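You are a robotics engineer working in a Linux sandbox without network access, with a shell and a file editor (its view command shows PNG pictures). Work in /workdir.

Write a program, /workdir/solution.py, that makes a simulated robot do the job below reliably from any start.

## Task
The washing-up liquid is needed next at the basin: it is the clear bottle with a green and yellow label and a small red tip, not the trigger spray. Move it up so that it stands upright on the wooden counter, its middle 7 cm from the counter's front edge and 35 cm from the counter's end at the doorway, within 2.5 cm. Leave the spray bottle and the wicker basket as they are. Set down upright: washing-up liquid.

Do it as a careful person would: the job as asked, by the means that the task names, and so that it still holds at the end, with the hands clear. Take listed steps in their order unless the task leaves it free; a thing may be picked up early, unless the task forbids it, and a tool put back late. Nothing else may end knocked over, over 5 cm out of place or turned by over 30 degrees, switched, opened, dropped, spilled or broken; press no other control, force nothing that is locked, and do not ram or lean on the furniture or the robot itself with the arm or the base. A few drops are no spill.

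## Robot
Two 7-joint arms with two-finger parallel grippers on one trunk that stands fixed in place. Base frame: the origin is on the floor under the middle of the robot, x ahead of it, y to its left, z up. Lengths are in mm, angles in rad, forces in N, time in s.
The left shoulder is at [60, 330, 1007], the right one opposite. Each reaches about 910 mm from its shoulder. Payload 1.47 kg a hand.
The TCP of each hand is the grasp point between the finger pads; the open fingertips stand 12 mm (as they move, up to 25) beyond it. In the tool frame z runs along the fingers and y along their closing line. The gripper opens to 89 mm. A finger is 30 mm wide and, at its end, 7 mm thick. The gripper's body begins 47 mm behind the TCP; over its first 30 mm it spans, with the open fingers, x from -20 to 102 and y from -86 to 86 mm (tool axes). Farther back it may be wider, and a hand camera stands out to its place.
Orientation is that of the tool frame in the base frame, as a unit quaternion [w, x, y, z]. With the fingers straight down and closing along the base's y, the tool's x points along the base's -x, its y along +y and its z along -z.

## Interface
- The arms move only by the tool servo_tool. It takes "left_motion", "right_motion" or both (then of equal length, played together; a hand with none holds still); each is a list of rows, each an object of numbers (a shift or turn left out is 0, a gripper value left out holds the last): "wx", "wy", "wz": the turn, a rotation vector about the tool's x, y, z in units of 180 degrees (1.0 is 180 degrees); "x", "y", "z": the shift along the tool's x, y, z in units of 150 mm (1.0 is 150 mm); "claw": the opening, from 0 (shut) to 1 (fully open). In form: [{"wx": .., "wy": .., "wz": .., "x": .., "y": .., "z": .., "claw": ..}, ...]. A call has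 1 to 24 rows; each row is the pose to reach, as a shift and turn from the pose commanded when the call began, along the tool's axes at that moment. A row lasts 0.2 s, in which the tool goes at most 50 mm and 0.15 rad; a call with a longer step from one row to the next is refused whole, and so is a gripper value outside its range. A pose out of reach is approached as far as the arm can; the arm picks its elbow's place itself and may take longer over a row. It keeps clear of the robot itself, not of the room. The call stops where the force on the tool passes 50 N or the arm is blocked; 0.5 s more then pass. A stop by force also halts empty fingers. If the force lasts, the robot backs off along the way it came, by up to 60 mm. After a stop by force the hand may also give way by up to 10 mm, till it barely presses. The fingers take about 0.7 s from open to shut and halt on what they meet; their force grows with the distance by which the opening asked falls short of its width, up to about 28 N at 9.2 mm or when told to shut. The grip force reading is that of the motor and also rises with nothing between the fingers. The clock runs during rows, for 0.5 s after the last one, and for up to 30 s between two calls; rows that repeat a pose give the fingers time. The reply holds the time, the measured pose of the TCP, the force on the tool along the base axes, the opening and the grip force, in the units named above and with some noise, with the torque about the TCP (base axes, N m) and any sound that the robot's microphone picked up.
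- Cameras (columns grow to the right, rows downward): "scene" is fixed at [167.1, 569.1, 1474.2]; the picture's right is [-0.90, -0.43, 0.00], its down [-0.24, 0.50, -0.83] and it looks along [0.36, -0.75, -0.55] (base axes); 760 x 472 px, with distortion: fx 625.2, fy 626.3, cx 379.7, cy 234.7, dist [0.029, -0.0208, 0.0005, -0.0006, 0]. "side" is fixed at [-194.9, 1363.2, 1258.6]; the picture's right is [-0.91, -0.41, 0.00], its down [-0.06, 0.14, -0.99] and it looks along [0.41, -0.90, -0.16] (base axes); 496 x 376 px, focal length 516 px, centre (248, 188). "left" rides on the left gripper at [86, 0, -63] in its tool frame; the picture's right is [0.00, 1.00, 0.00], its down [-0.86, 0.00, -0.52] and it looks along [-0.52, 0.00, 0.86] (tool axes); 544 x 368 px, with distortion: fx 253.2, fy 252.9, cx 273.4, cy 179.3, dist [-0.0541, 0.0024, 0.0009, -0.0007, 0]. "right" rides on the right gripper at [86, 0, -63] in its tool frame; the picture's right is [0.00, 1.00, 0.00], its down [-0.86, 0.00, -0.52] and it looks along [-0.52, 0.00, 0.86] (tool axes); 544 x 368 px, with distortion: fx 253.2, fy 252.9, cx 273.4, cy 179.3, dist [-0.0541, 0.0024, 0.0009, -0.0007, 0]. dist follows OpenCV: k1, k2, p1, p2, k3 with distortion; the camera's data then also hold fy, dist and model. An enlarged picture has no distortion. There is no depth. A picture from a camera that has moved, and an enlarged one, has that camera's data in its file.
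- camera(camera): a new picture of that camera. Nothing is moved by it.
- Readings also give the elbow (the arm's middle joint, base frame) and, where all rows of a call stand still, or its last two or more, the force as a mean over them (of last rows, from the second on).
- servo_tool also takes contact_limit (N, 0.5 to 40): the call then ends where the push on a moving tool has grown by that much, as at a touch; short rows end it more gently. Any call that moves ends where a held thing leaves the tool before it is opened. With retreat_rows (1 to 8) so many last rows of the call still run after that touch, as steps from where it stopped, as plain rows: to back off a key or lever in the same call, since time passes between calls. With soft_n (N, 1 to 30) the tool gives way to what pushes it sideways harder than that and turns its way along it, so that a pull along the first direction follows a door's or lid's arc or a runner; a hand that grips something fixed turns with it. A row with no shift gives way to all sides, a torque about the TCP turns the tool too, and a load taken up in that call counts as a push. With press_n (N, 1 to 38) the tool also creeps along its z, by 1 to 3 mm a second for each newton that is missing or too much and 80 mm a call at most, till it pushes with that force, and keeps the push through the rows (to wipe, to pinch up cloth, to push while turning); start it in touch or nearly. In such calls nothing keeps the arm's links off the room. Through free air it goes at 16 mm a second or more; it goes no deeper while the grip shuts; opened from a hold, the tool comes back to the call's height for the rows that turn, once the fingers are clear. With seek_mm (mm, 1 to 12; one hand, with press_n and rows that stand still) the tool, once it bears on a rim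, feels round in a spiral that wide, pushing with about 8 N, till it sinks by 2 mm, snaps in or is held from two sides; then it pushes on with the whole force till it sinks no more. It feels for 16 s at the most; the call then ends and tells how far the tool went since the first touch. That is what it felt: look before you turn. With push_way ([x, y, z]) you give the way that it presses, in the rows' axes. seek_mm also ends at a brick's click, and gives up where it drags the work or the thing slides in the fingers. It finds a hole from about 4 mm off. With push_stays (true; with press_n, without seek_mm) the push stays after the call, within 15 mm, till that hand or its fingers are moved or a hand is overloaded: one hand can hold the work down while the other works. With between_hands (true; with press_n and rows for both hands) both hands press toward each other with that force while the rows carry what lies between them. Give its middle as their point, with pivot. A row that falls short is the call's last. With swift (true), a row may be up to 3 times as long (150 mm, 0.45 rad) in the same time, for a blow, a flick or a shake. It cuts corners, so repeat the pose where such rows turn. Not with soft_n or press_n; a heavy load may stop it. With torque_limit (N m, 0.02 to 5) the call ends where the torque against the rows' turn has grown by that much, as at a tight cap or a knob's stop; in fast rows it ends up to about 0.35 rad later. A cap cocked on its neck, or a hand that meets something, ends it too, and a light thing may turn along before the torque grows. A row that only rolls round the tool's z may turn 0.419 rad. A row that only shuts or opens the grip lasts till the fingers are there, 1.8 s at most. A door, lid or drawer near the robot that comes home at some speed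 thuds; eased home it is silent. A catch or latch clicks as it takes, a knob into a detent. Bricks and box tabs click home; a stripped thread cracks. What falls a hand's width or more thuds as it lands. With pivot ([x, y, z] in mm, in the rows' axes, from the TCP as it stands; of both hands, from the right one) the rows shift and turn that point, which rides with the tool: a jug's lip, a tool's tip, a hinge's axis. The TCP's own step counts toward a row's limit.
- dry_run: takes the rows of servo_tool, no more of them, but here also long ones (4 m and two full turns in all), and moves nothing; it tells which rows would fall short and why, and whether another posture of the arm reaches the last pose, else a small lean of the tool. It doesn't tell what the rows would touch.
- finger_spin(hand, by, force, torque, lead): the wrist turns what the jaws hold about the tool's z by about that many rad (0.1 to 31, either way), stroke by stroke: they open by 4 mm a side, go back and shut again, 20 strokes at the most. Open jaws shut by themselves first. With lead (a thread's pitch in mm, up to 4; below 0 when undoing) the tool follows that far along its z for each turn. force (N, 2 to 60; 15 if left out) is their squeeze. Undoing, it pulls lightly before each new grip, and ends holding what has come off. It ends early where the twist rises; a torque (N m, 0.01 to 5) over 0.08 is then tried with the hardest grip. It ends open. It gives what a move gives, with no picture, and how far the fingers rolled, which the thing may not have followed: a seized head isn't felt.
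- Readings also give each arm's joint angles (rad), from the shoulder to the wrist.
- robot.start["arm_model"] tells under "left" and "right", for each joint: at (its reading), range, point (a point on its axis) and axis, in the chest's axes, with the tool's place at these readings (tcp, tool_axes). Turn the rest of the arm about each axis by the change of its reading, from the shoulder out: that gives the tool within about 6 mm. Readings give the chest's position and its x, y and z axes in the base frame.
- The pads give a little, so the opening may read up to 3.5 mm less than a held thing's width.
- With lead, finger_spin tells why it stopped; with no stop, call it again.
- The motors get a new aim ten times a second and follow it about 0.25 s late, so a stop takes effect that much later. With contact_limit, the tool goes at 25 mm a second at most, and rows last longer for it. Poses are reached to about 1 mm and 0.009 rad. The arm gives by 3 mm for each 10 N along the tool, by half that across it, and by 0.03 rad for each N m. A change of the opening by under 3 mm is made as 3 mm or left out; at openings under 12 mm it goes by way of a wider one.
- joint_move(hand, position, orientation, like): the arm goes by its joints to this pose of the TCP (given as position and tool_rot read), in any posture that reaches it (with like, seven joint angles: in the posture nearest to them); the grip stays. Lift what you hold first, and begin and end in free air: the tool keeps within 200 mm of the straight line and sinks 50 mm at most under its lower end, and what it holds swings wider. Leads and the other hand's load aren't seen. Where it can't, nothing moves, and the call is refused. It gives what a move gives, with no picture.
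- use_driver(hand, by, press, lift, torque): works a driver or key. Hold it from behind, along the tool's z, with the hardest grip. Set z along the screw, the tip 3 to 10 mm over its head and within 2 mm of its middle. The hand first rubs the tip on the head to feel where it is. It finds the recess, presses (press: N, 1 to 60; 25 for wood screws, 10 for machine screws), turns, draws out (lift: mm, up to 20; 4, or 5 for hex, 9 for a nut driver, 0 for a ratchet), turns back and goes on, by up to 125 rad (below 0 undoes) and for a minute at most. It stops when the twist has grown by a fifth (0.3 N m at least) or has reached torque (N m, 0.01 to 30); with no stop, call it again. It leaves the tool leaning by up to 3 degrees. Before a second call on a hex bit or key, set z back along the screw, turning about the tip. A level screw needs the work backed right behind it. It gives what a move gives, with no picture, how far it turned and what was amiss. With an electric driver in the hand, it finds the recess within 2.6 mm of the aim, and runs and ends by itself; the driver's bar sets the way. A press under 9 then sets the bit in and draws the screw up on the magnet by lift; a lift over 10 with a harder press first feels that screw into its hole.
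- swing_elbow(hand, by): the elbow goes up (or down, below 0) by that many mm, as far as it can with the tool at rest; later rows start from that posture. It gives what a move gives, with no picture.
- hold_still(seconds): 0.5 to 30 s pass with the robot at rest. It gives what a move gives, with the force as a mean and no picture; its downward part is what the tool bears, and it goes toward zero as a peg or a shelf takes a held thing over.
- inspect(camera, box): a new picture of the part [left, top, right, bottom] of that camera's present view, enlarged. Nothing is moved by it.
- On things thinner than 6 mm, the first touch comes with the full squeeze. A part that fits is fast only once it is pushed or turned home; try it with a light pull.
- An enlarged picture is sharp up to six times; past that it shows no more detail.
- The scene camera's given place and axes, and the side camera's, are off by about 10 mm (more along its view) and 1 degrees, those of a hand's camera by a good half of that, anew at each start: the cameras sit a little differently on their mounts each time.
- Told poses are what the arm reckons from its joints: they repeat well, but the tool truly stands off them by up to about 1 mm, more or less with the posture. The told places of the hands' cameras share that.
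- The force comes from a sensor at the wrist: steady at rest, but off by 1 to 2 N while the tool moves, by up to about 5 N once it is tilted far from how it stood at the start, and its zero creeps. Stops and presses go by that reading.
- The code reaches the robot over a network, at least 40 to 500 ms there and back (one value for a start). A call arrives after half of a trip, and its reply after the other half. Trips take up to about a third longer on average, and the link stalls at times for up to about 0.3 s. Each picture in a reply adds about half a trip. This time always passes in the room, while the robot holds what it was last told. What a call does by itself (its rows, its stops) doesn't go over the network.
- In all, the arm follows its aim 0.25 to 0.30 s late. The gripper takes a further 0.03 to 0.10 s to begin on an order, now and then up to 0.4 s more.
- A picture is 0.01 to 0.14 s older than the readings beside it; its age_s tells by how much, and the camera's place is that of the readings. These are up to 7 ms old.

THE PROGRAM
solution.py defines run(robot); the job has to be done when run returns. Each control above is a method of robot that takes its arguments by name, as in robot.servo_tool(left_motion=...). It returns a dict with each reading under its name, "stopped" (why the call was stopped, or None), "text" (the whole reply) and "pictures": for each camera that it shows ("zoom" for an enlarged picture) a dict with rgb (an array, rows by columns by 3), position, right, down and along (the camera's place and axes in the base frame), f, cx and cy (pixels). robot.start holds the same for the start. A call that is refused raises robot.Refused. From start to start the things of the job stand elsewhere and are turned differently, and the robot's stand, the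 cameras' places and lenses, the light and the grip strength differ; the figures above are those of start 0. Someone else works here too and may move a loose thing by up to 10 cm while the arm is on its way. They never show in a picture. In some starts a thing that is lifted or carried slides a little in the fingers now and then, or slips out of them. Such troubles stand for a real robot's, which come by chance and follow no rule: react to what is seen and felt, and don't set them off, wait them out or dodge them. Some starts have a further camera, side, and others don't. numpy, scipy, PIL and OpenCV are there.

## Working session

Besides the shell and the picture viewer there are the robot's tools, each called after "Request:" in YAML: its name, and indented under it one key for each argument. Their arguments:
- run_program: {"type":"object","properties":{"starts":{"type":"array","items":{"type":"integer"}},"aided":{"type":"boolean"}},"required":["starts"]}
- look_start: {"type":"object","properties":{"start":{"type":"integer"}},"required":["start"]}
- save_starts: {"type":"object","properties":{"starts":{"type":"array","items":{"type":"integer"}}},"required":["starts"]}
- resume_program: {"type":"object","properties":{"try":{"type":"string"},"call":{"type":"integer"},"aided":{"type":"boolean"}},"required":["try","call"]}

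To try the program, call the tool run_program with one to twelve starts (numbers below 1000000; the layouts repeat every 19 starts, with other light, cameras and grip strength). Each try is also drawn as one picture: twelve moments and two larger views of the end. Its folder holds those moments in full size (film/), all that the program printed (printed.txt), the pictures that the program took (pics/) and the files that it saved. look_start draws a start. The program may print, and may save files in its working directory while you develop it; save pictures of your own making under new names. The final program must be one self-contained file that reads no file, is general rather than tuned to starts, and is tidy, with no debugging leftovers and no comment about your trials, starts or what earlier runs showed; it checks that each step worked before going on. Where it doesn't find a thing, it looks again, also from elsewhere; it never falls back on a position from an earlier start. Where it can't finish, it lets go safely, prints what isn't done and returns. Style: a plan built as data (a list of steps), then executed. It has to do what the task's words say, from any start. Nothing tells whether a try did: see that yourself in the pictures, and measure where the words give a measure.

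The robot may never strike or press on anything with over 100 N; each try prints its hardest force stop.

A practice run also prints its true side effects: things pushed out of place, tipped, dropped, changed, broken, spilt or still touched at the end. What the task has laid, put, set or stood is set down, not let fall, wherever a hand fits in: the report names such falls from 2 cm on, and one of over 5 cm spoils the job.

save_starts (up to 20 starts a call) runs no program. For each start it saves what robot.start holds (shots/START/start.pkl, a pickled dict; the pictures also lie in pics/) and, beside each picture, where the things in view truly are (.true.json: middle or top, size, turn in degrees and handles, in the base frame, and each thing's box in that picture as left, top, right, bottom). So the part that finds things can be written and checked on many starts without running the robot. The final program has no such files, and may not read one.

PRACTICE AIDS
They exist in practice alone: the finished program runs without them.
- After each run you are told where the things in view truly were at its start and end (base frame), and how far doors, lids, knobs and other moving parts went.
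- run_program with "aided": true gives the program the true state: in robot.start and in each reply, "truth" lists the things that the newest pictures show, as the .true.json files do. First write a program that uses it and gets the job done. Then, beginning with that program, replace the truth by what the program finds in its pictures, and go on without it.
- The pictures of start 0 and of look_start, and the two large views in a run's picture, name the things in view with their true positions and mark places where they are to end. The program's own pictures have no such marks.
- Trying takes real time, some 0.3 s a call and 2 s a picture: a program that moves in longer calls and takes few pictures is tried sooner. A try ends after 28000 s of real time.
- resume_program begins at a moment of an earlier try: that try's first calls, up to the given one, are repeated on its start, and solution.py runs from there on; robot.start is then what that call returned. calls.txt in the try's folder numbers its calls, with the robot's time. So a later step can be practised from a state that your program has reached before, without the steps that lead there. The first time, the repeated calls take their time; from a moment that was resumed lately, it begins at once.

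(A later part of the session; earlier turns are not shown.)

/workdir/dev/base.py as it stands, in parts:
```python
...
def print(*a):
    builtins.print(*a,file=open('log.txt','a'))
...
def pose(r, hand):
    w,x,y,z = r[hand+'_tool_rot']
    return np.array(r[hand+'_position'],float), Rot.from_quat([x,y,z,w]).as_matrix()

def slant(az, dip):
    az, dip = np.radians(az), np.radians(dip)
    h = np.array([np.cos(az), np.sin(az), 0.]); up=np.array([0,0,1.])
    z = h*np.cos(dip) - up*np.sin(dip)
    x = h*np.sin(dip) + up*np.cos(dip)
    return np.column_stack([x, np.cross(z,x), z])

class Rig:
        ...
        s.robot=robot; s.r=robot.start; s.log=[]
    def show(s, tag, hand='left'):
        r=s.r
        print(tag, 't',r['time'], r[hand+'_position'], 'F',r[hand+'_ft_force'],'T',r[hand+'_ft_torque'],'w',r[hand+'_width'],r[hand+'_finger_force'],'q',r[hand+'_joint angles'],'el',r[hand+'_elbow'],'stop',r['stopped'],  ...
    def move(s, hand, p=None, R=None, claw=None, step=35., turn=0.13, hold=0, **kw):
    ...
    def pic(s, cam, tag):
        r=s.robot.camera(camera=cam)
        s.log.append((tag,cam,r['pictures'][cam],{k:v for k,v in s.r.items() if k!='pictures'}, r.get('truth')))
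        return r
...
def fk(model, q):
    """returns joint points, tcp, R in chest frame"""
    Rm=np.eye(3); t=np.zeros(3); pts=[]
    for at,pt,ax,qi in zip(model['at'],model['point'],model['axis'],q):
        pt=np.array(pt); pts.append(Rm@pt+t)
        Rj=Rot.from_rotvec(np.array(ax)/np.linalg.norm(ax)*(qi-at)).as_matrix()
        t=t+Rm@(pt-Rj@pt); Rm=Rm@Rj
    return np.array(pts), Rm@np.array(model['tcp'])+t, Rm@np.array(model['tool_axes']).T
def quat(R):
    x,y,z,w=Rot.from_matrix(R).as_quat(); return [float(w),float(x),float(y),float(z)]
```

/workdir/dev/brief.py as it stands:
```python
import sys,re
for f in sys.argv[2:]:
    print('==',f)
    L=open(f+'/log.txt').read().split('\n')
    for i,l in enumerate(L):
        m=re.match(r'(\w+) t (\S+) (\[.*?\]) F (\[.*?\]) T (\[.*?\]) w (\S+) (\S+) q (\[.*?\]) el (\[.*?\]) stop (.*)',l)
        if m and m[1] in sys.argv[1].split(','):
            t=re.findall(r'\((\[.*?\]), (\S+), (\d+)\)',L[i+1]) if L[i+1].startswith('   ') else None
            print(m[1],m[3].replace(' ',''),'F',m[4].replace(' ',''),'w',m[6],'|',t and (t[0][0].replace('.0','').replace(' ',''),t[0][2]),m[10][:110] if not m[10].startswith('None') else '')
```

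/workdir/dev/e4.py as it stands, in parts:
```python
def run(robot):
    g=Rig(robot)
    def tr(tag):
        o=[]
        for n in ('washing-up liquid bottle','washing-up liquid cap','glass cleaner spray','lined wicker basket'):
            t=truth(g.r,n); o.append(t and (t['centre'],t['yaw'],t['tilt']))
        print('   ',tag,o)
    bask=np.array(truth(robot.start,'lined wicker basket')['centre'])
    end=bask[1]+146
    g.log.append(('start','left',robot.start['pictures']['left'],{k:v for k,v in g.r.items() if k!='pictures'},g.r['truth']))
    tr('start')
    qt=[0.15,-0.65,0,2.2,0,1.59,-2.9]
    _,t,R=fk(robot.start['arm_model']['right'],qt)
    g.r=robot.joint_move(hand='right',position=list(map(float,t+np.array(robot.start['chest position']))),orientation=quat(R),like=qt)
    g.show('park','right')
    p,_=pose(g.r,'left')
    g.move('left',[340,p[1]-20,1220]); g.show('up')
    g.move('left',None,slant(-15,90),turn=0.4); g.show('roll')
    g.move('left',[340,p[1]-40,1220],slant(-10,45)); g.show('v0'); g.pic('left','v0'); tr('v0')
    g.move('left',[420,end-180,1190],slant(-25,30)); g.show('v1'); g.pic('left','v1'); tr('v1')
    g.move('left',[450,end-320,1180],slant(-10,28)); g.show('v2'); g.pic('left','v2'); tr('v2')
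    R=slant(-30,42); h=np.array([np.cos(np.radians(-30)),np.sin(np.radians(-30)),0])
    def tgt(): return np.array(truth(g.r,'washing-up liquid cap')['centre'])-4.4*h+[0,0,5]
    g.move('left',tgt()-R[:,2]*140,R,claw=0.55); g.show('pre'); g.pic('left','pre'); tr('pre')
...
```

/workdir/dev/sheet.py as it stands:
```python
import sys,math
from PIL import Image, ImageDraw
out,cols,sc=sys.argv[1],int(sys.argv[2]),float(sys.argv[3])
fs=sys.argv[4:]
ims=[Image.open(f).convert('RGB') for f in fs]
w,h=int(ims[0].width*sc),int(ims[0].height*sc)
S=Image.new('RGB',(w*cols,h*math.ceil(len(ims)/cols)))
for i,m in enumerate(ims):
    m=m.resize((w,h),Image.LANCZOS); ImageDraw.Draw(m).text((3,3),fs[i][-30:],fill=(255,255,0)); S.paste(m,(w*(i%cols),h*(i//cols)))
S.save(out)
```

View /workdir/runs/006_start2/film.png

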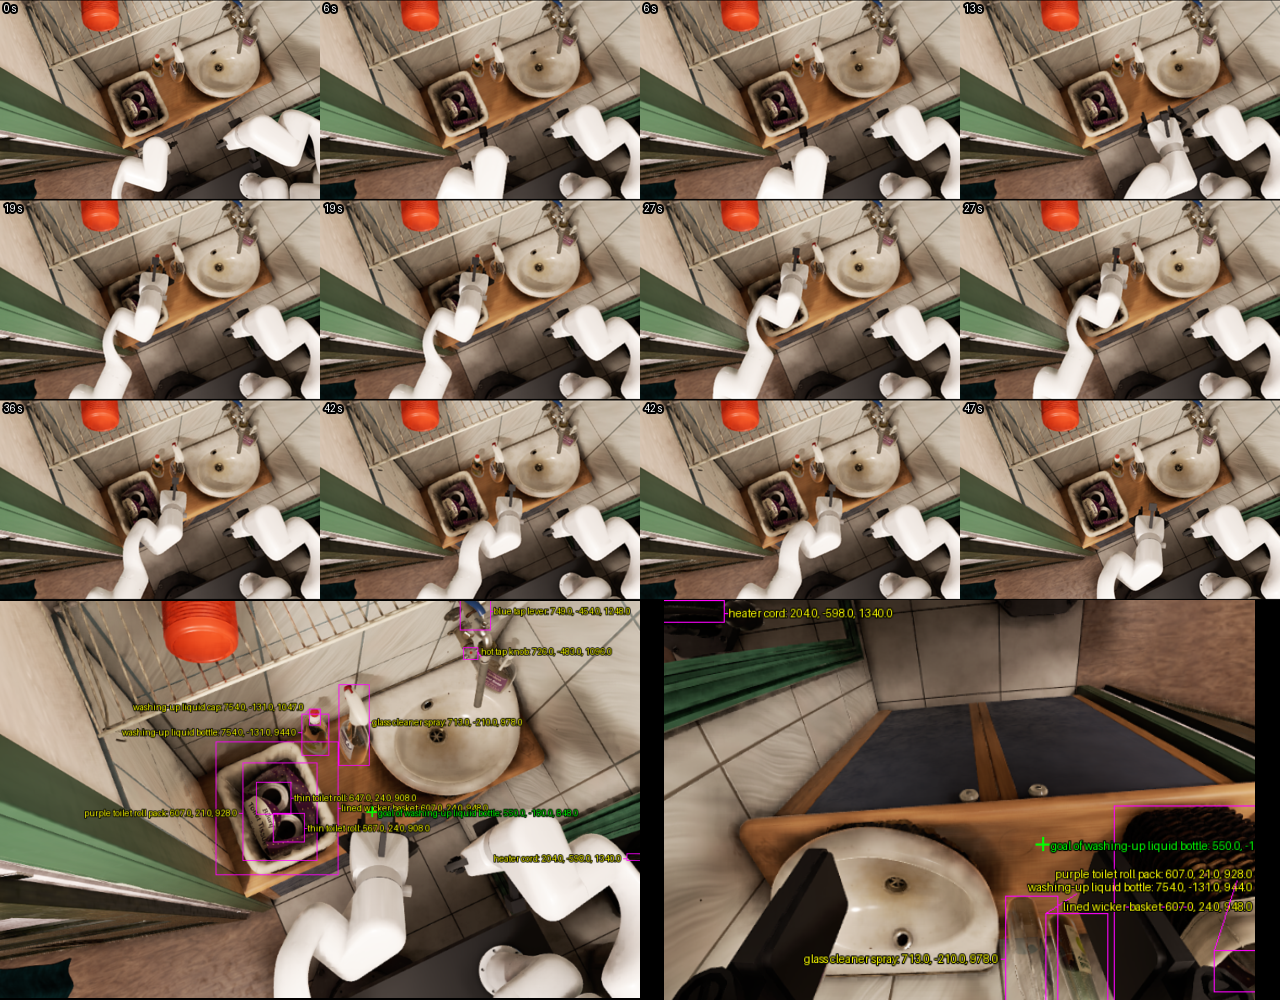

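```bash
cd /workdir; cat >> dev/base.py <<'E'

from scipy.optimize import least_squares
def ik(model, chest, p, R, seed):
    def res(q):
        P,t,Rq=fk(model,q)
        n=np.cross(P[5]-P[1],[0,0,1.]); n/=np.linalg.norm(n)
        return np.r_[t+chest-p, 200*Rot.from_matrix(R.T@Rq).as_rotvec(), 0.3*(P[3]-P[1])@n, 0.5*(q-seed)]
    return least_squares(res,seed).x
E
python3 - <<'E'
import sys; sys.path.insert(0,'dev')
from base import *
from builtins import print
np.set_printoptions(precision=2,suppress=True,linewidth=170)
d=pickle.load(open('shots/0/start.pkl','rb')); m=d['arm_model']['right']; C=np.array([0,0,1007.])
seed=np.array([0.6,-0.4,0,2.0,0.5,1.0,0.5])
def show(t,p,R):
    q=ik(m,C,np.array(p,float),R,seed); P,tt,_=fk(m,q); print(t,q,'el',(P[3]+C).round(),'wr',(P[5]+C).round(),'err',np.linalg.norm(tt+C-p).round(1)); return q
q1=show('S1',[360,-100,1220],slant(0,45))
for end in (170,270):
    show('S2',[420,end-220,1190],slant(-25,30)); show('S3',[450,end-340,1180],slant(-10,28))
    R=slant(-30,42)
    for x in (755,610):
        show('pre',np.array([x,end-300,1050])-140*R[:,2],R); show('at',[x,end-300,1050],R)
    show('goal',[550,end-350,1050],R); show('back',np.array([550,end-350,1050])-140*R[:,2],R)
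np.set_printoptions(precision=0)
ql=np.array([0.1,-0.65,0,2.2,0,1.59,-2.9])
for s in range(0,20,2):
    d=pickle.load(open(f'shots/{s}/start.pkl','rb'))
    for h,qt in (('right',q1),('left',ql)):
        m=d['arm_model'][h]; q0=np.array(m['at']); T=[];E=[];W=[];K=[]
        for a in np.linspace(0,1,41):
            P,t,R=fk(m,q0+(qt-q0)*a); T.append(t+C);E.append(P[3]+C);W.append(P[5]+C);K.append(t+C+R@[100,0,-63])
        T,E,W,K=map(np.array,(T,E,W,K))
        print(s,h,T.min(0),T.max(0),'cam',K.min(0),K.max(0),'el',E[0,1].round(),E.min(0),'wr',W[0,1].round(),W[:,1].min().round())
E
```

```text
S1 [ 1.01 -0.68  0.    2.18 -0.69  1.24  1.1 ] el [ -17. -453. 1267.] wr [ 161. -168. 1370.] err 0.0
S2 [ 1.13 -0.24  0.    1.98 -1.05  1.49  1.72] el [  52. -348. 1304.] wr [ 200.  -30. 1323.] err 0.0
S3 [ 0.68 -0.71  0.    2.45 -1.07  0.86  1.37] el [ -57. -425. 1264.] wr [ 215. -204. 1282.] err 0.0
pre [ 0.62  0.32 -0.    1.4  -0.83  1.16  1.38] el [ 175. -248. 1269.] wr [ 460.  -46. 1298.] err 0.0
at [ 0.44  0.53 -0.    1.35 -0.87  0.92  1.39] el [ 234. -248. 1234.] wr [ 551.  -98. 1205.] err 0.0
pre [ 0.81 -0.07  0.    1.85 -0.86  1.26  1.57] el [  82. -307. 1303.] wr [ 323.  -52. 1309.] err 0.0
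at [ 0.57  0.09 -0.    1.93 -0.96  0.93  1.62] el [ 126. -288. 1294.] wr [ 415. -105. 1218.] err 0.0
goal [ 0.53 -0.17  0.    2.21 -0.98  0.89  1.63] el [  63. -328. 1305.] wr [ 356. -155. 1218.] err 0.0
back [ 0.84 -0.33  0.    2.1  -0.86  1.29  1.58] el [  30. -364. 1301.] wr [ 264. -102. 1309.] err 0.0
S2 [ 1.23  0.07  0.    1.64 -1.04  1.59  1.74] el [  85. -260. 1295.] wr [ 200.   70. 1324.] err 0.0
S3 [ 0.94 -0.43  0.    2.23 -1.13  1.07  1.56] el [  16. -391. 1295.] wr [ 222. -107. 1295.] err 0.0
pre [ 0.77  0.62 -0.    0.93 -0.81  1.37  1.37] el [ 214. -182. 1214.] wr [ 460.   54. 1297.] err 0.0
at [ 0.6   0.77 -0.    0.95 -0.83  1.13  1.38] el [ 260. -194. 1180.] wr [ 550.    2. 1204.] err 0.0
pre [ 0.96  0.2  -0.    1.51 -0.85  1.41  1.62] el [ 124. -239. 1283.] wr [ 325.   47. 1311.] err 0.0
at [ 0.74  0.29 -0.    1.65 -0.92  1.1   1.66] el [ 160. -239. 1272.] wr [ 417.   -6. 1220.] err 0.0
goal [ 0.74  0.03 -0.    1.97 -0.95  1.06  1.72] el [ 106. -288. 1298.] wr [ 360.  -57. 1223.] err 0.0
back [ 0.99 -0.06  0.01  1.82 -0.85  1.41  1.68] el [  79. -300. 1303.] wr [ 268.   -4. 1315.] err 0.0
0 right [ 360. -253. 1079.] [ 394. -100. 1220.] cam [ 287. -253. 1142.] [ 410.  -64. 1335.] el -399.0 [ -18. -453. 1267.] wr -281.0 -281.0
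0 left [ 340.  108. 1109.] [ 379.  302. 1114.] cam [ 241.  108. 1172.] [ 279.  288. 1177.] el 356.0 [ -75.  344. 1272.] wr 153.0 153.0
2 right [ 319. -229. 1181.] [ 363. -100. 1220.] cam [ 219. -228. 1230.] [ 394.  -64. 1335.] el -471.0 [ -17. -471. 1266.] wr -279.0 -279.0
2 left [ 340.   37. 1055.] [ 398.  302. 1110.] cam [ 241.   37. 1118.] [ 298.  288. 1173.] el 320.0 [ -75.  320. 1272.] wr 87.0 87.0
4 right [ 357. -161. 1123.] [ 370. -100. 1220.] cam [ 258. -161. 1183.] [ 399.  -33. 1335.] el -414.0 [ -17. -453. 1267.] wr -208.0 -208.0
4 left [ 340.  132. 1110.] [ 370.  302. 1144.] cam [ 241.  131. 1173.] [ 271.  288. 1208.] el 397.0 [ -75.  344. 1272.] wr 182.0 182.0
6 right [ 360. -286. 1120.] [ 377. -100. 1220.] cam [ 263. -287. 1183.] [ 399.  -86. 1335.] el -526.0 [ -17. -526. 1231.] wr -338.0 -338.0
6 left [ 340.   76. 1110.] [ 388.  302. 1124.] cam [ 241.   76. 1173.] [ 288.  288. 1187.] el 338.0 [ -75.  338. 1272.] wr 123.0 123.0
8 right [ 345. -187. 1111.] [ 368. -100. 1220.] cam [ 245. -186. 1173.] [ 397.  -46. 1335.] el -452.0 [ -17. -453. 1267.] wr -238.0 -238.0
8 left [ 340.  124. 1110.] [ 374.  302. 1162.] cam [ 241.  124. 1173.] [ 274.  288. 1225.] el 371.0 [ -75.  344. 1272.] wr 170.0 170.0
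10 right [ 310. -240. 1173.] [ 363. -100. 1220.] cam [ 209. -240. 1222.] [ 395.  -70. 1335.] el -462.0 [ -17. -462. 1264.] wr -286.0 -286.0
10 left [ 340.   62. 1110.] [ 391.  302. 1172.] cam [ 241.   61. 1173.] [ 291.  288. 1235.] el 319.0 [ -75.  319. 1272.] wr 109.0 109.0
12 right [ 333. -206. 1139.] [ 366. -100. 1220.] cam [ 233. -206. 1193.] [ 398.  -56. 1335.] el -409.0 [ -25. -453. 1267.] wr -245.0 -245.0
12 left [ 340.  152. 1110.] [ 362.  302. 1146.] cam [ 241.  152. 1173.] [ 262.  288. 1209.] el 417.0 [ -75.  343. 1272.] wr 202.0 202.0
14 right [ 322. -224. 1141.] [ 363. -100. 1220.] cam [ 222. -224. 1199.] [ 395.  -63. 1335.] el -479.0 [ -17. -479. 1260.] wr -275.0 -275.0
14 left [ 318.   34. 1110.] [ 358.  302. 1142.] cam [ 218.   34. 1173.] [ 258.  288. 1205.] el 339.0 [ -75.  339. 1272.] wr 89.0 89.0
16 right [ 360. -220. 1080.] [ 408. -100. 1220.] cam [ 306. -220. 1143.] [ 409.  -58. 1335.] el -471.0 [ -17. -471. 1267.] wr -269.0 -269.0
16 left [ 340.  117. 1110.] [ 377.  302. 1122.] cam [ 241.  117. 1173.] [ 277.  288. 1185.] el 372.0 [ -75.  344. 1272.] wr 164.0 164.0
18 right [ 326. -218. 1147.] [ 364. -100. 1220.] cam [ 226. -218. 1204.] [ 395.  -60. 1335.] el -473.0 [ -17. -473. 1264.] wr -269.0 -269.0
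18 left [ 340.   22. 1089.] [ 462.  302. 1121.] cam [ 241.   22. 1152.] [ 362.  288. 1182.] el 285.0 [ -75.  285. 1272.] wr 69.0 69.0
```

```bash
cd /workdir; python3 - <<'E'
s=open('dev/base.py').read()
s=s.replace("0.3*(P[3]-P[1])@n,","0.05*(P[3]-P[1])@n, 0.5*min(0,P[3][1]+300),")
open('dev/base.py','w').write(s)
s=open('dev/e4.py').read()
a=s.index("    g.log.append"); b=s.index("    R=slant(-30,42)")
new='''    g.log.append(('start','right',robot.start['pictures']['right'],{k:v for k,v in g.r.items() if k!='pictures'},g.r['truth']))
    tr('start')
    C=np.array(robot.start['chest position']); M=robot.start['arm_model']
    p,_=pose(g.r,'left')
    g.move('LEFT',[330,p[1],max(p[2],1120)])
    qt=[-0.1,-0.65,0,2.2,0,1.59,-2.6]
    _,t,R=fk(M['left'],qt)
    g.r=robot.joint_move(hand='LEFT',position=list(map(float,t+C)),orientation=quat(R),like=qt)
    g.show('park','LEFT')
    def jm(p,R):
        q=ik(M['right'],C,np.array(p,float),R,np.array([0.6,-0.4,0,2.0,-0.5,1.0,1.2])); print('like',q.round(2))
        g.r=robot.joint_move(hand='right',position=list(map(float,p)),orientation=quat(R),like=list(map(float,q)))
    jm([350,10,1220],slant(0,55)); g.show('v0'); g.pic('left','v0'); tr('v0')
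    g.move('left',[430,end-200,1190],slant(-25,30)); g.show('v1'); g.pic('left','v1'); tr('v1')
    g.move('left',[470,end-330,1180],slant(-20,30)); g.show('v2'); g.pic('left','v2'); tr('v2')
'''
s=s[:a]+new.replace("pose(g.r,'left')","pose(g.r,'LEFT')").replace("M['left']","M['LEFT']")+s[b:]
s=s.replace("'left'","'right'").replace("'LEFT'","'left'")
open('dev/e5.py','w').write(s)
s=open('dev/base.py').read().replace("def show(s, tag, hand='left')","def show(s, tag, hand='right')")
s=s.replace("list(r.get('pictures',{})))","[l for l in r['text'].split('\\n') if 'leant' in l or 'hardest' in l])")
open('dev/base.py','w').write(s)
E
cat dev/base.py dev/e5.py > solution.py; python3 - <<'E'
import sys; sys.path.insert(0,'/workdir/dev')
from base import *
from builtins import print
np.set_printoptions(precision=2,suppress=True,linewidth=170)
C=np.array([0,0,1007.])
for s in (0,1,3,4,12,19):
    d=pickle.load(open(f'/workdir/shots/{s}/start.pkl','rb')); m=d['arm_model']['right']
    qt=ik(m,C,np.array([350,10,1220.]),slant(0,55),np.array([0.6,-0.4,0,2.0,-0.5,1.0,1.2]))
    q0=np.array(m['at']); T=[];E=[];W=[];K=[]
    for a in np.linspace(0,1,41):
        P,t,R=fk(m,q0+(qt-q0)*a); T.append(t+C);E.append(P[3]+C);W.append(P[5]+C);K.append(t+C+R@[100,0,-63])
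    T,E,W,K=map(lambda a:np.array(a).round(),(T,E,W,K))
    print(s,qt,T.min(0),T.max(0),'cam',K.min(0),K.max(0),'el',E[0,1].round(),E.min(0),E[-1],'wr',W[0,1].round(),W[:,1].min().round())
E
```

```text
0 [ 0.07 -0.49  0.75  1.83 -0.11  1.26  0.84] [ 350. -253. 1079.] [ 398.   10. 1220.] cam [ 287. -253. 1142.] [ 414.   11. 1329.] el -399.0 [ -47. -399. 1283.] [ -47. -301. 1283.] wr -281.0 -281.0
1 [ 0.07 -0.49  0.75  1.83 -0.11  1.26  0.84] [ 350. -163. 1118.] [ 361.   10. 1220.] cam [ 256. -163. 1181.] [ 399.   26. 1329.] el -413.0 [ -47. -413. 1283.] [ -47. -301. 1283.] wr -210.0 -210.0
3 [ 0.07 -0.49  0.75  1.83 -0.12  1.26  0.84] [ 339. -291. 1106.] [ 359.   10. 1251.] cam [ 257. -291. 1169.] [ 396.   10. 1342.] el -532.0 [ -62. -532. 1224.] [ -47. -301. 1283.] wr -342.0 -342.0
4 [ 0.07 -0.49  0.75  1.83 -0.11  1.26  0.84] [ 350. -161. 1123.] [ 361.   10. 1221.] cam [ 257. -161. 1186.] [ 398.   26. 1329.] el -414.0 [ -47. -414. 1283.] [ -47. -301. 1283.] wr -208.0 -208.0
12 [ 0.07 -0.49  0.75  1.83 -0.11  1.26  0.84] [ 333. -206. 1139.] [ 355.   10. 1220.] cam [ 233. -206. 1202.] [ 400.   19. 1329.] el -409.0 [ -48. -409. 1281.] [ -47. -301. 1283.] wr -245.0 -245.0
19 [ 0.07 -0.49  0.75  1.83 -0.11  1.26  0.84] [ 349. -176. 1183.] [ 351.   10. 1232.] cam [ 249. -176. 1246.] [ 397.   26. 1331.] el -408.0 [ -47. -408. 1283.] [ -47. -301. 1283.] wr -222.0 -222.0
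```

Request:
run_program:
  starts: [2,0,16,17,18,31]
  aided: true

```text
start 2: the program ran to its end; ended at 42 s after 25 calls; force stops 0; side effects: none; picture: runs/007_start2/film.png
truly, at the start (base frame, mm): washing-up liquid bottle middle [755.0, -131.0, 944.0], turned -145.0 degrees; vanity top top [630.0, -50.0, 848.0], turned 180.0 degrees; thin toilet roll middle [567.0, 24.0, 908.0], turned -130.0 degrees; lined wicker basket middle [607.0, 24.0, 948.0], turned 180.0 degrees; purple toilet roll pack middle [607.0, 21.0, 928.0]; thin toilet roll middle [647.0, 24.0, 908.0], turned 180.0 degrees; washing-up liquid cap middle [755.0, -131.0, 1047.0], turned -145.0 degrees; heater cord middle [204.0, -598.0, 1340.0]; glass cleaner spray middle [713.0, -210.0, 978.0], turned 180.0 degrees
truly, at the end (base frame, mm): washing-up liquid bottle middle [623.0, -179.0, 944.0], turned -142.0 degrees; washing-up liquid cap middle [622.0, -178.0, 1047.0], turned -142.0 degrees; lined wicker basket middle [607.0, 24.0, 948.0], turned 180.0 degrees; purple toilet roll pack middle [607.0, 21.0, 928.0]; dark teal towel middle [394.0, 592.0, 1288.0], its own corners [[511.0, 566.0, 894.0], [287.0, 621.0, 885.0], [262.0, 591.0, 1284.0], [493.0, 542.0, 1274.0]], 7% lying open; thin toilet roll middle [567.0, 24.0, 908.0], turned -130.0 degrees; thin toilet roll middle [647.0, 24.0, 908.0], turned 180.0 degrees; glass cleaner spray middle [713.0, -210.0, 978.0], turned 180.0 degrees; hot tap knob middle [726.0, -483.0, 1096.0], turned to 0.0 degrees (shut 0.0, open 90.0); blue tap lever middle [749.0, -454.0, 1248.0], turned to 0.0 degrees (shut 0.0, open 90.0)
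truly, parts that move: red spray trigger turns from 0 (shut) to 22 (open) degrees: -0 at the start, -0 to -0 on the way, -0 at the end; blue tap lever turns from 0 (shut) to 90 (open) degrees: 0 at the start, 0 to 0 on the way, 0 at the end; hot tap knob turns from 0 (shut) to 90 (open) degrees: 0 at the start, 0 to 0 on the way, 0 at the end; hand soap pump slides from 0 (shut) to 12 (open) mm: -0 at the start, -0 to -0 on the way, -0 at the end

start 0: the program ran to its end; ended at 33 s after 25 calls; force stops 0; side effects: none; picture: runs/007_start0/film.png
truly, at the start (base frame, mm): washing-up liquid bottle middle [614.0, -46.0, 944.0], turned 84.0 degrees; vanity top top [630.0, 50.0, 848.0], turned -180.0 degrees; lined wicker basket middle [607.0, 124.0, 948.0], turned -180.0 degrees; washing-up liquid cap middle [614.0, -46.0, 1047.0], turned 84.0 degrees; purple toilet roll pack middle [607.0, 122.0, 928.0]; thin toilet roll middle [647.0, 124.0, 908.0], turned 180.0 degrees; hot tap knob middle [726.0, -383.0, 1096.0], turned to 0.0 degrees (shut 0.0, open 90.0); red spray trigger middle [753.0, -110.0, 1068.0], turned to -0.0 degrees (shut 0.0, open 22.0); glass cleaner spray middle [714.0, -110.0, 978.0], turned -180.0 degrees; heater cord middle [204.0, -498.0, 1340.0]; blue tap lever middle [749.0, -354.0, 1248.0], turned to 0.0 degrees (shut 0.0, open 90.0); hand soap bottle middle [708.0, -485.0, 963.0], turned -149.0 degrees
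truly, at the end (base frame, mm): washing-up liquid bottle middle [548.0, -82.0, 944.0], turned 84.0 degrees; washing-up liquid cap middle [548.0, -82.0, 1047.0], turned 84.0 degrees; lined wicker basket middle [607.0, 124.0, 948.0], turned -180.0 degrees; purple toilet roll pack middle [607.0, 122.0, 928.0]; thin toilet roll middle [567.0, 124.0, 908.0], turned -130.0 degrees; thin toilet roll middle [647.0, 124.0, 908.0], turned 180.0 degrees; glass cleaner spray middle [714.0, -110.0, 978.0], turned -180.0 degrees; dark teal towel middle [394.0, 692.0, 1288.0], its own corners [[511.0, 666.0, 894.0], [287.0, 721.0, 885.0], [261.0, 691.0, 1284.0], [493.0, 643.0, 1274.0]], 7% lying open; blue tap lever middle [749.0, -354.0, 1248.0], turned to 0.0 degrees (shut 0.0, open 90.0)
truly, parts that move: hot tap knob turns from 0 (shut) to 90 (open) degrees: 0 at the start, 0 to 0 on the way, 0 at the end; red spray trigger turns from 0 (shut) to 22 (open) degrees: -0 at the start, -0 to -0 on the way, -0 at the end; blue tap lever turns from 0 (shut) to 90 (open) degrees: 0 at the start, 0 to 0 on the way, 0 at the end

start 16: the program ran to its end; ended at 35 s after 25 calls; force stops 0; side effects: none; picture: runs/007_start16/film.png
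truly, at the start (base frame, mm): washing-up liquid bottle middle [691.0, -91.0, 944.0], turned 11.0 degrees; thin toilet roll middle [567.0, 74.0, 908.0], turned -130.0 degrees; lined wicker basket middle [607.0, 74.0, 948.0], turned 180.0 degrees; purple toilet roll pack middle [607.0, 71.0, 928.0]; washing-up liquid cap middle [691.0, -91.0, 1047.0], turned 11.0 degrees; thin toilet roll middle [647.0, 74.0, 908.0], turned 180.0 degrees; red spray trigger middle [753.0, -160.0, 1068.0], turned to -0.0 degrees (shut 0.0, open 22.0); glass cleaner spray middle [713.0, -160.0, 978.0], turned 180.0 degrees; hot tap knob middle [726.0, -433.0, 1096.0], turned to 0.0 degrees (shut 0.0, open 90.0); hand soap pump middle [703.0, -528.0, 1039.0], slid to -0.0 (shut 0.0, open 12.0)
truly, at the end (base frame, mm): washing-up liquid bottle middle [551.0, -129.0, 944.0], turned 11.0 degrees; washing-up liquid cap middle [551.0, -129.0, 1047.0], turned 11.0 degrees; lined wicker basket middle [607.0, 74.0, 948.0], turned 180.0 degrees; purple toilet roll pack middle [607.0, 71.0, 928.0]; thin toilet roll middle [567.0, 74.0, 908.0], turned -130.0 degrees; red spray trigger middle [753.0, -160.0, 1068.0], turned to -0.0 degrees (shut 0.0, open 22.0); thin toilet roll middle [647.0, 74.0, 908.0], turned 180.0 degrees; glass cleaner spray middle [713.0, -160.0, 978.0], turned 180.0 degrees; hot tap knob middle [726.0, -433.0, 1096.0], turned to 0.0 degrees (shut 0.0, open 90.0)
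truly, parts that move: red spray trigger turns from 0 (shut) to 22 (open) degrees: -0 at the start, -0 to -0 on the way, -0 at the end; hot tap knob turns from 0 (shut) to 90 (open) degrees: 0 at the start, 0 to 0 on the way, 0 at the end; hand soap pump slides from 0 (shut) to 12 (open) mm: -0 at the start, -0 to -0 on the way, -0 at the end

start 17: the program ran to its end; ended at 30 s after 25 calls; force stops 0; side effects: none; picture: runs/007_start17/film.png
truly, at the start (base frame, mm): washing-up liquid bottle middle [643.0, -80.0, 944.0], turned 30.0 degrees; vanity top top [630.0, 0.0, 848.0], turned 180.0 degrees; thin toilet roll middle [567.0, 74.0, 908.0], turned -130.0 degrees; lined wicker basket middle [607.0, 74.0, 948.0], turned 180.0 degrees; purple toilet roll pack middle [607.0, 71.0, 928.0]; washing-up liquid cap middle [643.0, -80.0, 1047.0], turned 30.0 degrees; thin toilet roll middle [647.0, 74.0, 908.0], turned 180.0 degrees; red spray trigger middle [753.0, -160.0, 1068.0], turned to -0.0 degrees (shut 0.0, open 22.0); hot tap knob middle [726.0, -433.0, 1096.0], turned to 0.0 degrees (shut 0.0, open 90.0); glass cleaner spray middle [713.0, -160.0, 978.0], turned 180.0 degrees; blue tap lever middle [749.0, -404.0, 1248.0], turned to 0.0 degrees (shut 0.0, open 90.0); heater cord middle [204.0, -548.0, 1340.0]
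truly, at the end (base frame, mm): washing-up liquid bottle middle [598.0, -130.0, 944.0], turned 31.0 degrees; washing-up liquid cap middle [598.0, -130.0, 1047.0], turned 31.0 degrees; lined wicker basket middle [607.0, 74.0, 948.0], turned 180.0 degrees; purple toilet roll pack middle [607.0, 71.0, 928.0]; thin toilet roll middle [567.0, 74.0, 908.0], turned -130.0 degrees; red spray trigger middle [753.0, -160.0, 1068.0], turned to -0.0 degrees (shut 0.0, open 22.0); thin toilet roll middle [647.0, 74.0, 908.0], turned 180.0 degrees; dark teal towel middle [394.0, 642.0, 1288.0], its own corners [[511.0, 616.0, 894.0], [287.0, 671.0, 885.0], [262.0, 641.0, 1284.0], [493.0, 592.0, 1274.0]], 7% lying open; glass cleaner spray middle [713.0, -160.0, 978.0], turned 180.0 degrees; blue tap lever middle [749.0, -404.0, 1248.0], turned to 0.0 degrees (shut 0.0, open 90.0); hot tap knob middle [726.0, -433.0, 1096.0], turned to 0.0 degrees (shut 0.0, open 90.0)
truly, parts that move: red spray trigger turns from 0 (shut) to 22 (open) degrees: -0 at the start, -0 to -0 on the way, -0 at the end; hot tap knob turns from 0 (shut) to 90 (open) degrees: 0 at the start, 0 to 0 on the way, 0 at the end; blue tap lever turns from 0 (shut) to 90 (open) degrees: 0 at the start, 0 to 0 on the way, 0 at the end

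start 18: the program ran to its end; ended at 30 s after 25 calls; force stops 0; side effects: none; picture: runs/007_start18/film.png
truly, at the start (base frame, mm): washing-up liquid bottle middle [610.0, -127.0, 944.0], turned -36.0 degrees; vanity top top [630.0, -50.0, 848.0], turned 180.0 degrees; lined wicker basket middle [607.0, 24.0, 948.0], turned 180.0 degrees; thin toilet roll middle [567.0, 24.0, 908.0], turned -130.0 degrees; purple toilet roll pack middle [607.0, 21.0, 928.0]; washing-up liquid cap middle [610.0, -127.0, 1047.0], turned -36.0 degrees; thin toilet roll middle [647.0, 24.0, 908.0], turned 180.0 degrees; glass cleaner spray middle [713.0, -210.0, 978.0], turned 180.0 degrees; heater cord middle [204.0, -598.0, 1340.0]
truly, at the end (base frame, mm): washing-up liquid bottle middle [550.0, -178.0, 944.0], turned -36.0 degrees; vanity top top [630.0, -50.0, 848.0], turned 180.0 degrees; washing-up liquid cap middle [550.0, -178.0, 1047.0], turned -36.0 degrees; lined wicker basket middle [607.0, 24.0, 948.0], turned 180.0 degrees; purple toilet roll pack middle [607.0, 21.0, 928.0]; thin toilet roll middle [567.0, 24.0, 908.0], turned -130.0 degrees; thin toilet roll middle [647.0, 24.0, 908.0], turned 180.0 degrees; glass cleaner spray middle [713.0, -210.0, 978.0], turned 180.0 degrees; hot tap knob middle [726.0, -483.0, 1096.0], turned to 0.0 degrees (shut 0.0, open 90.0); blue tap lever middle [749.0, -454.0, 1248.0], turned to 0.0 degrees (shut 0.0, open 90.0)
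truly, parts that move: red spray trigger turns from 0 (shut) to 22 (open) degrees: -0 at the start, -0 to -0 on the way, -0 at the end; blue tap lever turns from 0 (shut) to 90 (open) degrees: 0 at the start, 0 to 0 on the way, 0 at the end; hot tap knob turns from 0 (shut) to 90 (open) degrees: 0 at the start, 0 to 0 on the way, 0 at the end; hand soap pump slides from 0 (shut) to 12 (open) mm: -0 at the start, -0 to -0 on the way, -0 at the end

start 31: the program ran to its end; ended at 34 s after 25 calls; force stops 0; side effects: none; picture: runs/007_start31/film.png
truly, at the start (base frame, mm): washing-up liquid bottle middle [640.0, -22.0, 944.0], turned 10.0 degrees; thin toilet roll middle [567.0, 124.0, 908.0], turned -130.0 degrees; lined wicker basket middle [607.0, 124.0, 948.0], turned -180.0 degrees; purple toilet roll pack middle [607.0, 122.0, 928.0]; thin toilet roll middle [647.0, 124.0, 908.0], turned 180.0 degrees; washing-up liquid cap middle [640.0, -22.0, 1047.0], turned 10.0 degrees; heater cord middle [204.0, -498.0, 1340.0]; glass cleaner spray middle [714.0, -110.0, 978.0], turned -180.0 degrees; hot tap knob middle [726.0, -383.0, 1096.0], turned to 0.0 degrees (shut 0.0, open 90.0)
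truly, at the end (base frame, mm): washing-up liquid bottle middle [550.0, -81.0, 944.0], turned 10.0 degrees; washing-up liquid cap middle [550.0, -81.0, 1047.0], turned 10.0 degrees; lined wicker basket middle [607.0, 124.0, 948.0], turned -180.0 degrees; purple toilet roll pack middle [607.0, 122.0, 928.0]; thin toilet roll middle [567.0, 124.0, 908.0], turned -130.0 degrees; thin toilet roll middle [647.0, 124.0, 908.0], turned 180.0 degrees; glass cleaner spray middle [714.0, -110.0, 978.0], turned -180.0 degrees; hot tap knob middle [726.0, -383.0, 1096.0], turned to 0.0 degrees (shut 0.0, open 90.0); blue tap lever middle [749.0, -354.0, 1248.0], turned to 0.0 degrees (shut 0.0, open 90.0)
truly, parts that move: hot tap knob turns from 0 (shut) to 90 (open) degrees: 0 at the start, 0 to 0 on the way, 0 at the end; red spray trigger turns from 0 (shut) to 22 (open) degrees: -0 at the start, -0 to -0 on the way, -0 at the end; blue tap lever turns from 0 (shut) to 90 (open) degrees: 0 at the start, 0 to 0 on the way, 0 at the end; hand soap pump slides from 0 (shut) to 12 (open) mm: -0 at the start, -0 to -0 on the way, -0 at the end
```

```bash
cd /workdir; python3 dev/brief.py shut,lift,out,over,down,open runs/007_start{2,17} | cut -c1-120; for s in 2 0 18; do echo $s; grep -E '^(park|v0|v1|v2|pre|at|over|back) ' runs/007_start$s/log.txt | sed -E 's/ t .* el / /; s/ stop None \[\]//' | tr '\n' ' '; echo; done; grep -h leant runs/007_*/log.txt | head -3;  P=runs/007_start2/pics; python3 dev/sheet.py pics/a.png 4 0.85 $(ls $P/*_right.png | tail -10)  $(ls runs/007_start0/pics/*_right.png | head -3 | tail -2)
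```

```text
== runs/007_start2
shut [751.0,-127.7,1052.5] F [-0.5,-2.0,-0.4] w 24.7 | ('[755,-130,944]', '0') 
lift [751.3,-128.5,1067.9] F [-0.3,-2.1,-2.9] w 24.7 | ('[755,-131,960]', '1') 
out [590.0,-129.0,1068.9] F [0.2,-1.6,-0.9] w 18.6 | ('[634,-135,948]', '14') 
over [546.3,-177.7,1067.7] F [0.3,-1.5,-0.4] w 18.6 | ('[595,-183,948]', '17') 
down [546.4,-177.2,1067.7] F [-0.1,-2.0,0.0] w 18.6 | ('[595,-183,948]', '17') stopped in row 3 (right hand): the force 
open [546.1,-178.0,1067.7] F [0.1,-1.9,-0.4] w 48.3 | ('[598,-177,947]', '15') 
== runs/007_start17
shut [639.6,-78.2,1052.4] F [-1.8,-0.1,1.4] w 24.8 | ('[643,-80,944]', '0') 
lift [639.5,-78.1,1069.4] F [-2.4,-0.1,3.5] w 24.1 | ('[642,-80,944]', '0') 
out [590.3,-74.7,1071.5] F [-0.5,1.5,8.0] w 22.8 | ('[617,-79,948]', '14') 
over [546.6,-126.2,1071.3] F [0.1,2.4,10.0] w 22.8 | ('[574,-129,948]', '14') 
down [546.7,-125.4,1071.5] F [-1.5,0.3,1.8] w 22.8 | ('[574,-129,948]', '14') stopped in row 3 (right hand): the force o
open [547.1,-126.2,1071.4] F [-2.1,0.0,1.4] w 49.3 | ('[595,-128,945]', '2') 
2
park [-75.8, 324.0, 1271.8] v0 [-45.0, -303.9, 1283.8] v1 [-65.1, -234.0, 1260.1] v2 [-95.1, -276.1, 1254.9] pre [229.9, -305.0, 1249.7] at [278.1, -322.0, 1209.0] over [13.9, -252.1, 1291.2] back [-52.9, -255.1, 1272.1] 
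0
park [-75.1, 323.9, 1272.1] v0 [-49.2, -301.1, 1281.9] v1 [-10.1, -182.9, 1256.0] v2 [-47.0, -263.1, 1277.0] pre [56.0, -195.0, 1272.0] at [92.1, -165.0, 1251.9] over [59.1, -242.0, 1290.9] back [11.0, -244.0, 1288.1] 
18
park [-76.0, 324.1, 1272.1] v0 [-45.0, -305.2, 1283.9] v1 [-63.9, -234.0, 1259.9] v2 [-96.0, -275.1, 1254.9] pre [40.0, -261.0, 1295.9] at [157.8, -333.8, 1288.0] over [14.1, -252.2, 1290.9] back [-53.0, -255.2, 1271.9] 
```

View /workdir/pics/a.png

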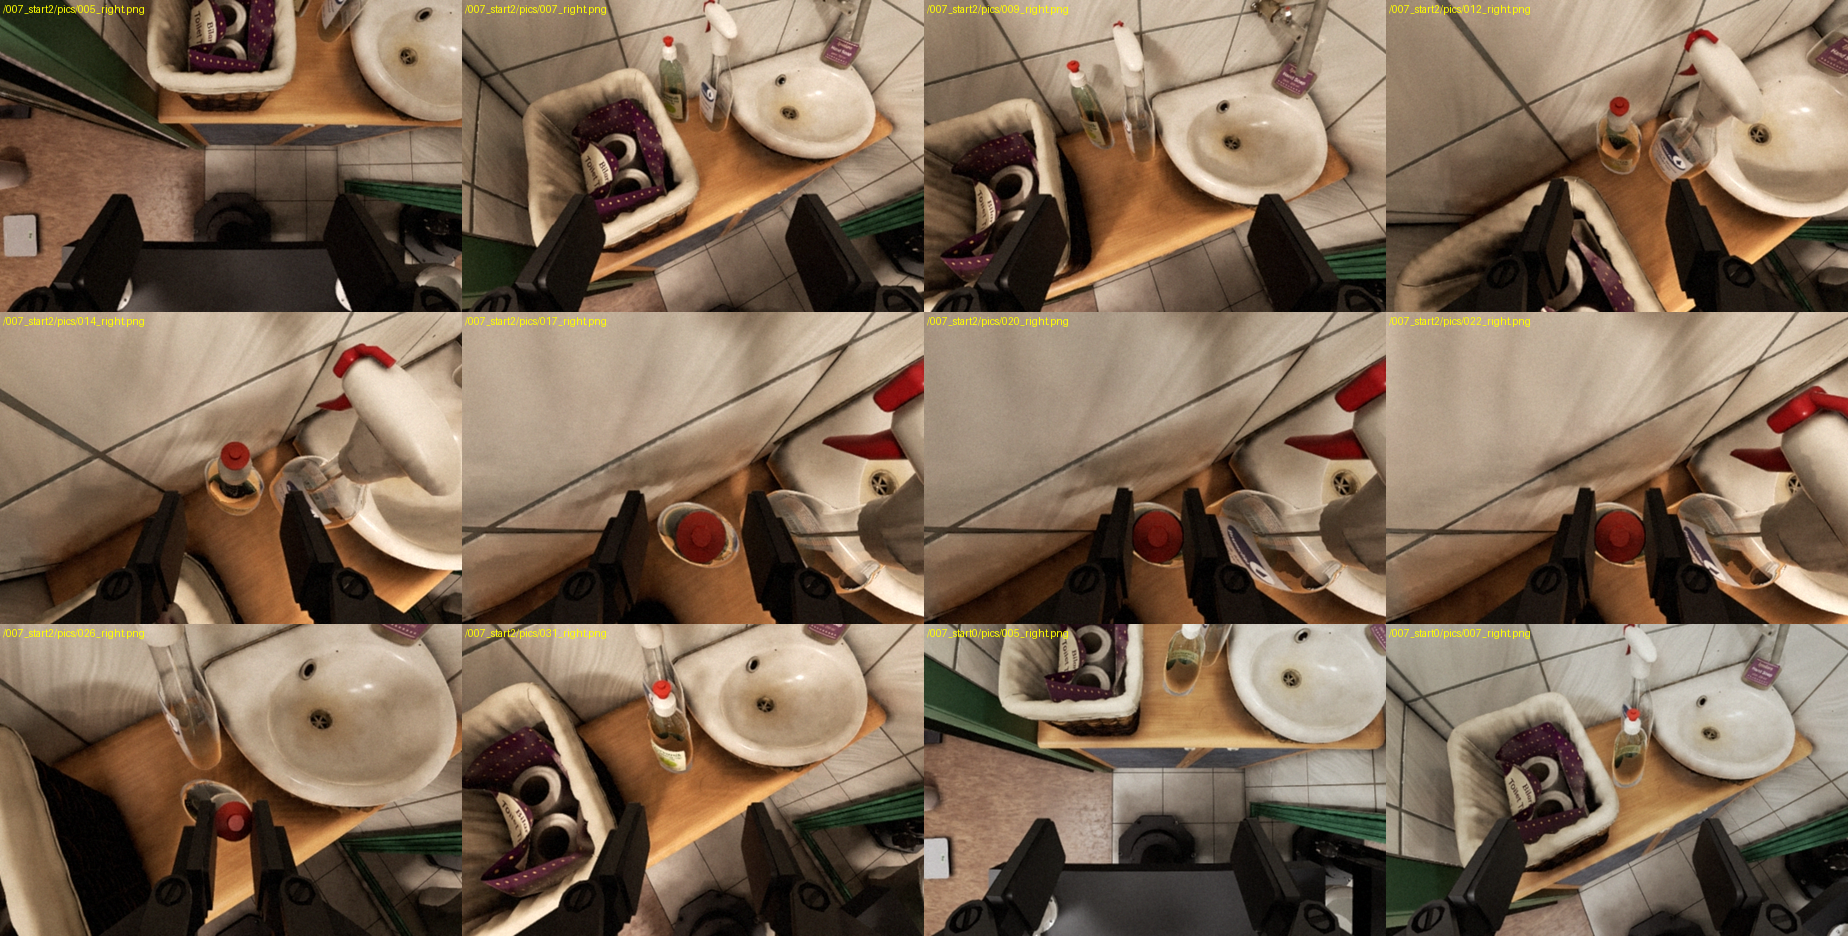

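```bash
cd /workdir; cat > dev/vis.py <<'E'
import numpy as np, cv2, pickle, glob
from scipy.spatial.transform import Rotation as Rot
from scipy.optimize import least_squares
def pose(r, hand):
    w,x,y,z = r[hand+'_tool_rot']
    return np.array(r[hand+'_position'],float), Rot.from_quat([x,y,z,w]).as_matrix()
class V:
    def __init__(s,pic):
        s.rgb=np.asarray(pic['rgb']); s.C=np.array(pic['position'],float)
        s.R=Rot.from_matrix(np.column_stack([pic['right'],pic['down'],pic['along']])).as_matrix()
        s.K=np.array([[pic['f'],0,pic['cx']],[0,pic.get('fy',pic['f']),pic['cy']],[0,0,1.]]); s.d=np.array(pic.get('dist',np.zeros(5)),float)
    def proj(s,P):
        q=(np.reshape(P,(-1,3))-s.C)@s.R
        return cv2.projectPoints(q,np.zeros(3),np.zeros(3),s.K,s.d)[0].reshape(np.shape(P)[:-1]+(2,))
    def ray(s,uv):
        n=cv2.undistortPoints(np.array(uv,float).reshape(-1,1,2),s.K,s.d).reshape(-1,2)
        r=np.c_[n,np.ones(len(n))]@s.R.T; r/=np.linalg.norm(r,axis=1,keepdims=True)
        return r.reshape(np.shape(uv)[:-1]+(3,))
def tr(T,name):
    for t in T:
        if t['name']==name: return t
def blobs(v):
    f=cv2.GaussianBlur(v.rgb.astype(np.float32),(0,0),0.7); R,G,B=f[...,0],f[...,1],f[...,2]
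    m=((G<0.42*R)&(B<0.45*R)&(R>55)).astype(np.uint8)
    n,l,st,c=cv2.connectedComponentsWithStats(m)
    return [(c[i],st[i],f[l==i].mean(0)) for i in range(1,n) if st[i,4]>=15]
def tri(Cs,Ds):
    A=sum(np.eye(3)-np.outer(d,d) for d in Ds); b=sum((np.eye(3)-np.outer(d,d))@c for c,d in zip(Cs,Ds))
    return np.linalg.solve(A,b)
E
python3 - <<'E'
import sys; sys.path.insert(0,'/workdir/dev')
from vis import *
np.set_printoptions(precision=1,suppress=True,linewidth=170)
for f in sorted(glob.glob('/workdir/runs/00[67]*/log.pkl')):
    L=pickle.load(open(f,'rb')); Cs=[];Ds=[];info=[]
    for tag,cam,pic,r,T in L:
        if tag not in('v1','v2','pre','pre2'): continue
        v=V(pic); P=np.array(tr(T,'washing-up liquid cap')['centre'])+[0,0,13]; uv=v.proj(P)
        bs=blobs(v)
        b=min(bs,key=lambda b:np.linalg.norm(b[0]-uv))
        if np.linalg.norm(b[0]-uv)>40: info.append('miss'); continue
        Cs.append(v.C);Ds.append(v.ray(b[0])); info.append(len(bs)); col=b[2]
    X=tri(Cs,Ds)
    print(f[14:26],X-P,np.array([np.linalg.norm(np.cross(X-c,d)) for c,d in zip(Cs,Ds)]),info,col)
E
```

```text
006_start10/ [ 8.3  3.2 -1. ] [0.4 1.5 0.7 0.9] [1, 1, 2, 2] [148.9  42.7  31.1]
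006_start11/ [-2.5  1.6 -4.6] [0.9 0.4 1.  0.8] [1, 1, 3, 3] [176.8  52.3  35. ]
006_start12/ [ 1.2 -0.5  5.4] [0.6 1.1 1.1 0.8] [2, 1, 2, 1] [165.5  45.4  31.5]
006_start13/ [  2.1  -3.9 -10.8] [0.7 1.  0.5 0.2] [1, 1, 3, 3] [163.4  46.5  33. ]
006_start14/ [ 1.8  0.8 -6.7] [1.2 1.7 1.  1.5] [1, 1, 3, 3] [165.3  50.3  37.4]
006_start15/ [3.4 1.5 3.7] [1.  1.9 1.4 0.4] [2, 1, 2, 2] [156.9  44.5  32.3]
006_start2/l [3.6 1.  3.7] [0.6 1.5 0.7 0.4] [2, 1, 3, 3] [126.8  30.4  19.1]
006_start5/l [-2.   1.  -4.3] [0.8 0.2 0.4 0.9] [1, 1, 2, 2] [170.2  53.9  41.9]
006_start6/l [-0.6 -4.   3.2] [1.1 0.3 0.6 0.8] [2, 1, 3, 3] [152.3  41.2  32.8]
006_start7/l [-0.8  2.7 10.2] [1.6 1.7 1.5 1.8] [2, 1, 1, 1] [162.2  45.2  31.4]
006_start8/l [ 2.6 -6.  -4.8] [2.3 0.7 0.9 1.6] [1, 1, 3, 3] [167.8  49.   35.3]
006_start9/l [  3.5  -4.6 -15.2] [1.2 1.  0.2 0.5] [1, 1, 3, 4] [134.2  34.   20. ]
007_start0/l [6.8 3.3 2.4] [0.8 0.7 0.6 0.7] [1, 1, 1, 1] [173.4  54.9  41.8]
007_start16/ [2.1 3.1 8.1] [0.8 1.9 1.4 0.7] [2, 1, 3, 2] [109.2  27.4  17.4]
007_start17/ [ 1.   4.  -4.4] [1.1 1.  0.9 1.2] [1, 1, 2, 2] [157.6  46.   34.6]
007_start18/ [-1.3  3.2  4.9] [1.8 3.1 1.7 2.3] [1, 1, 1, 1] [146.4  40.7  30.1]
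007_start2/l [ 2.4 -1.4  7.8] [1.4 1.6 1.3 1.5] [2, 1, 3, 3] [127.3  31.4  19.7]
007_start31/ [ 3.6  1.  -1.9] [0.8 1.  0.3 0.3] [1, 1, 2, 2] [155.6  43.8  30.1]
```

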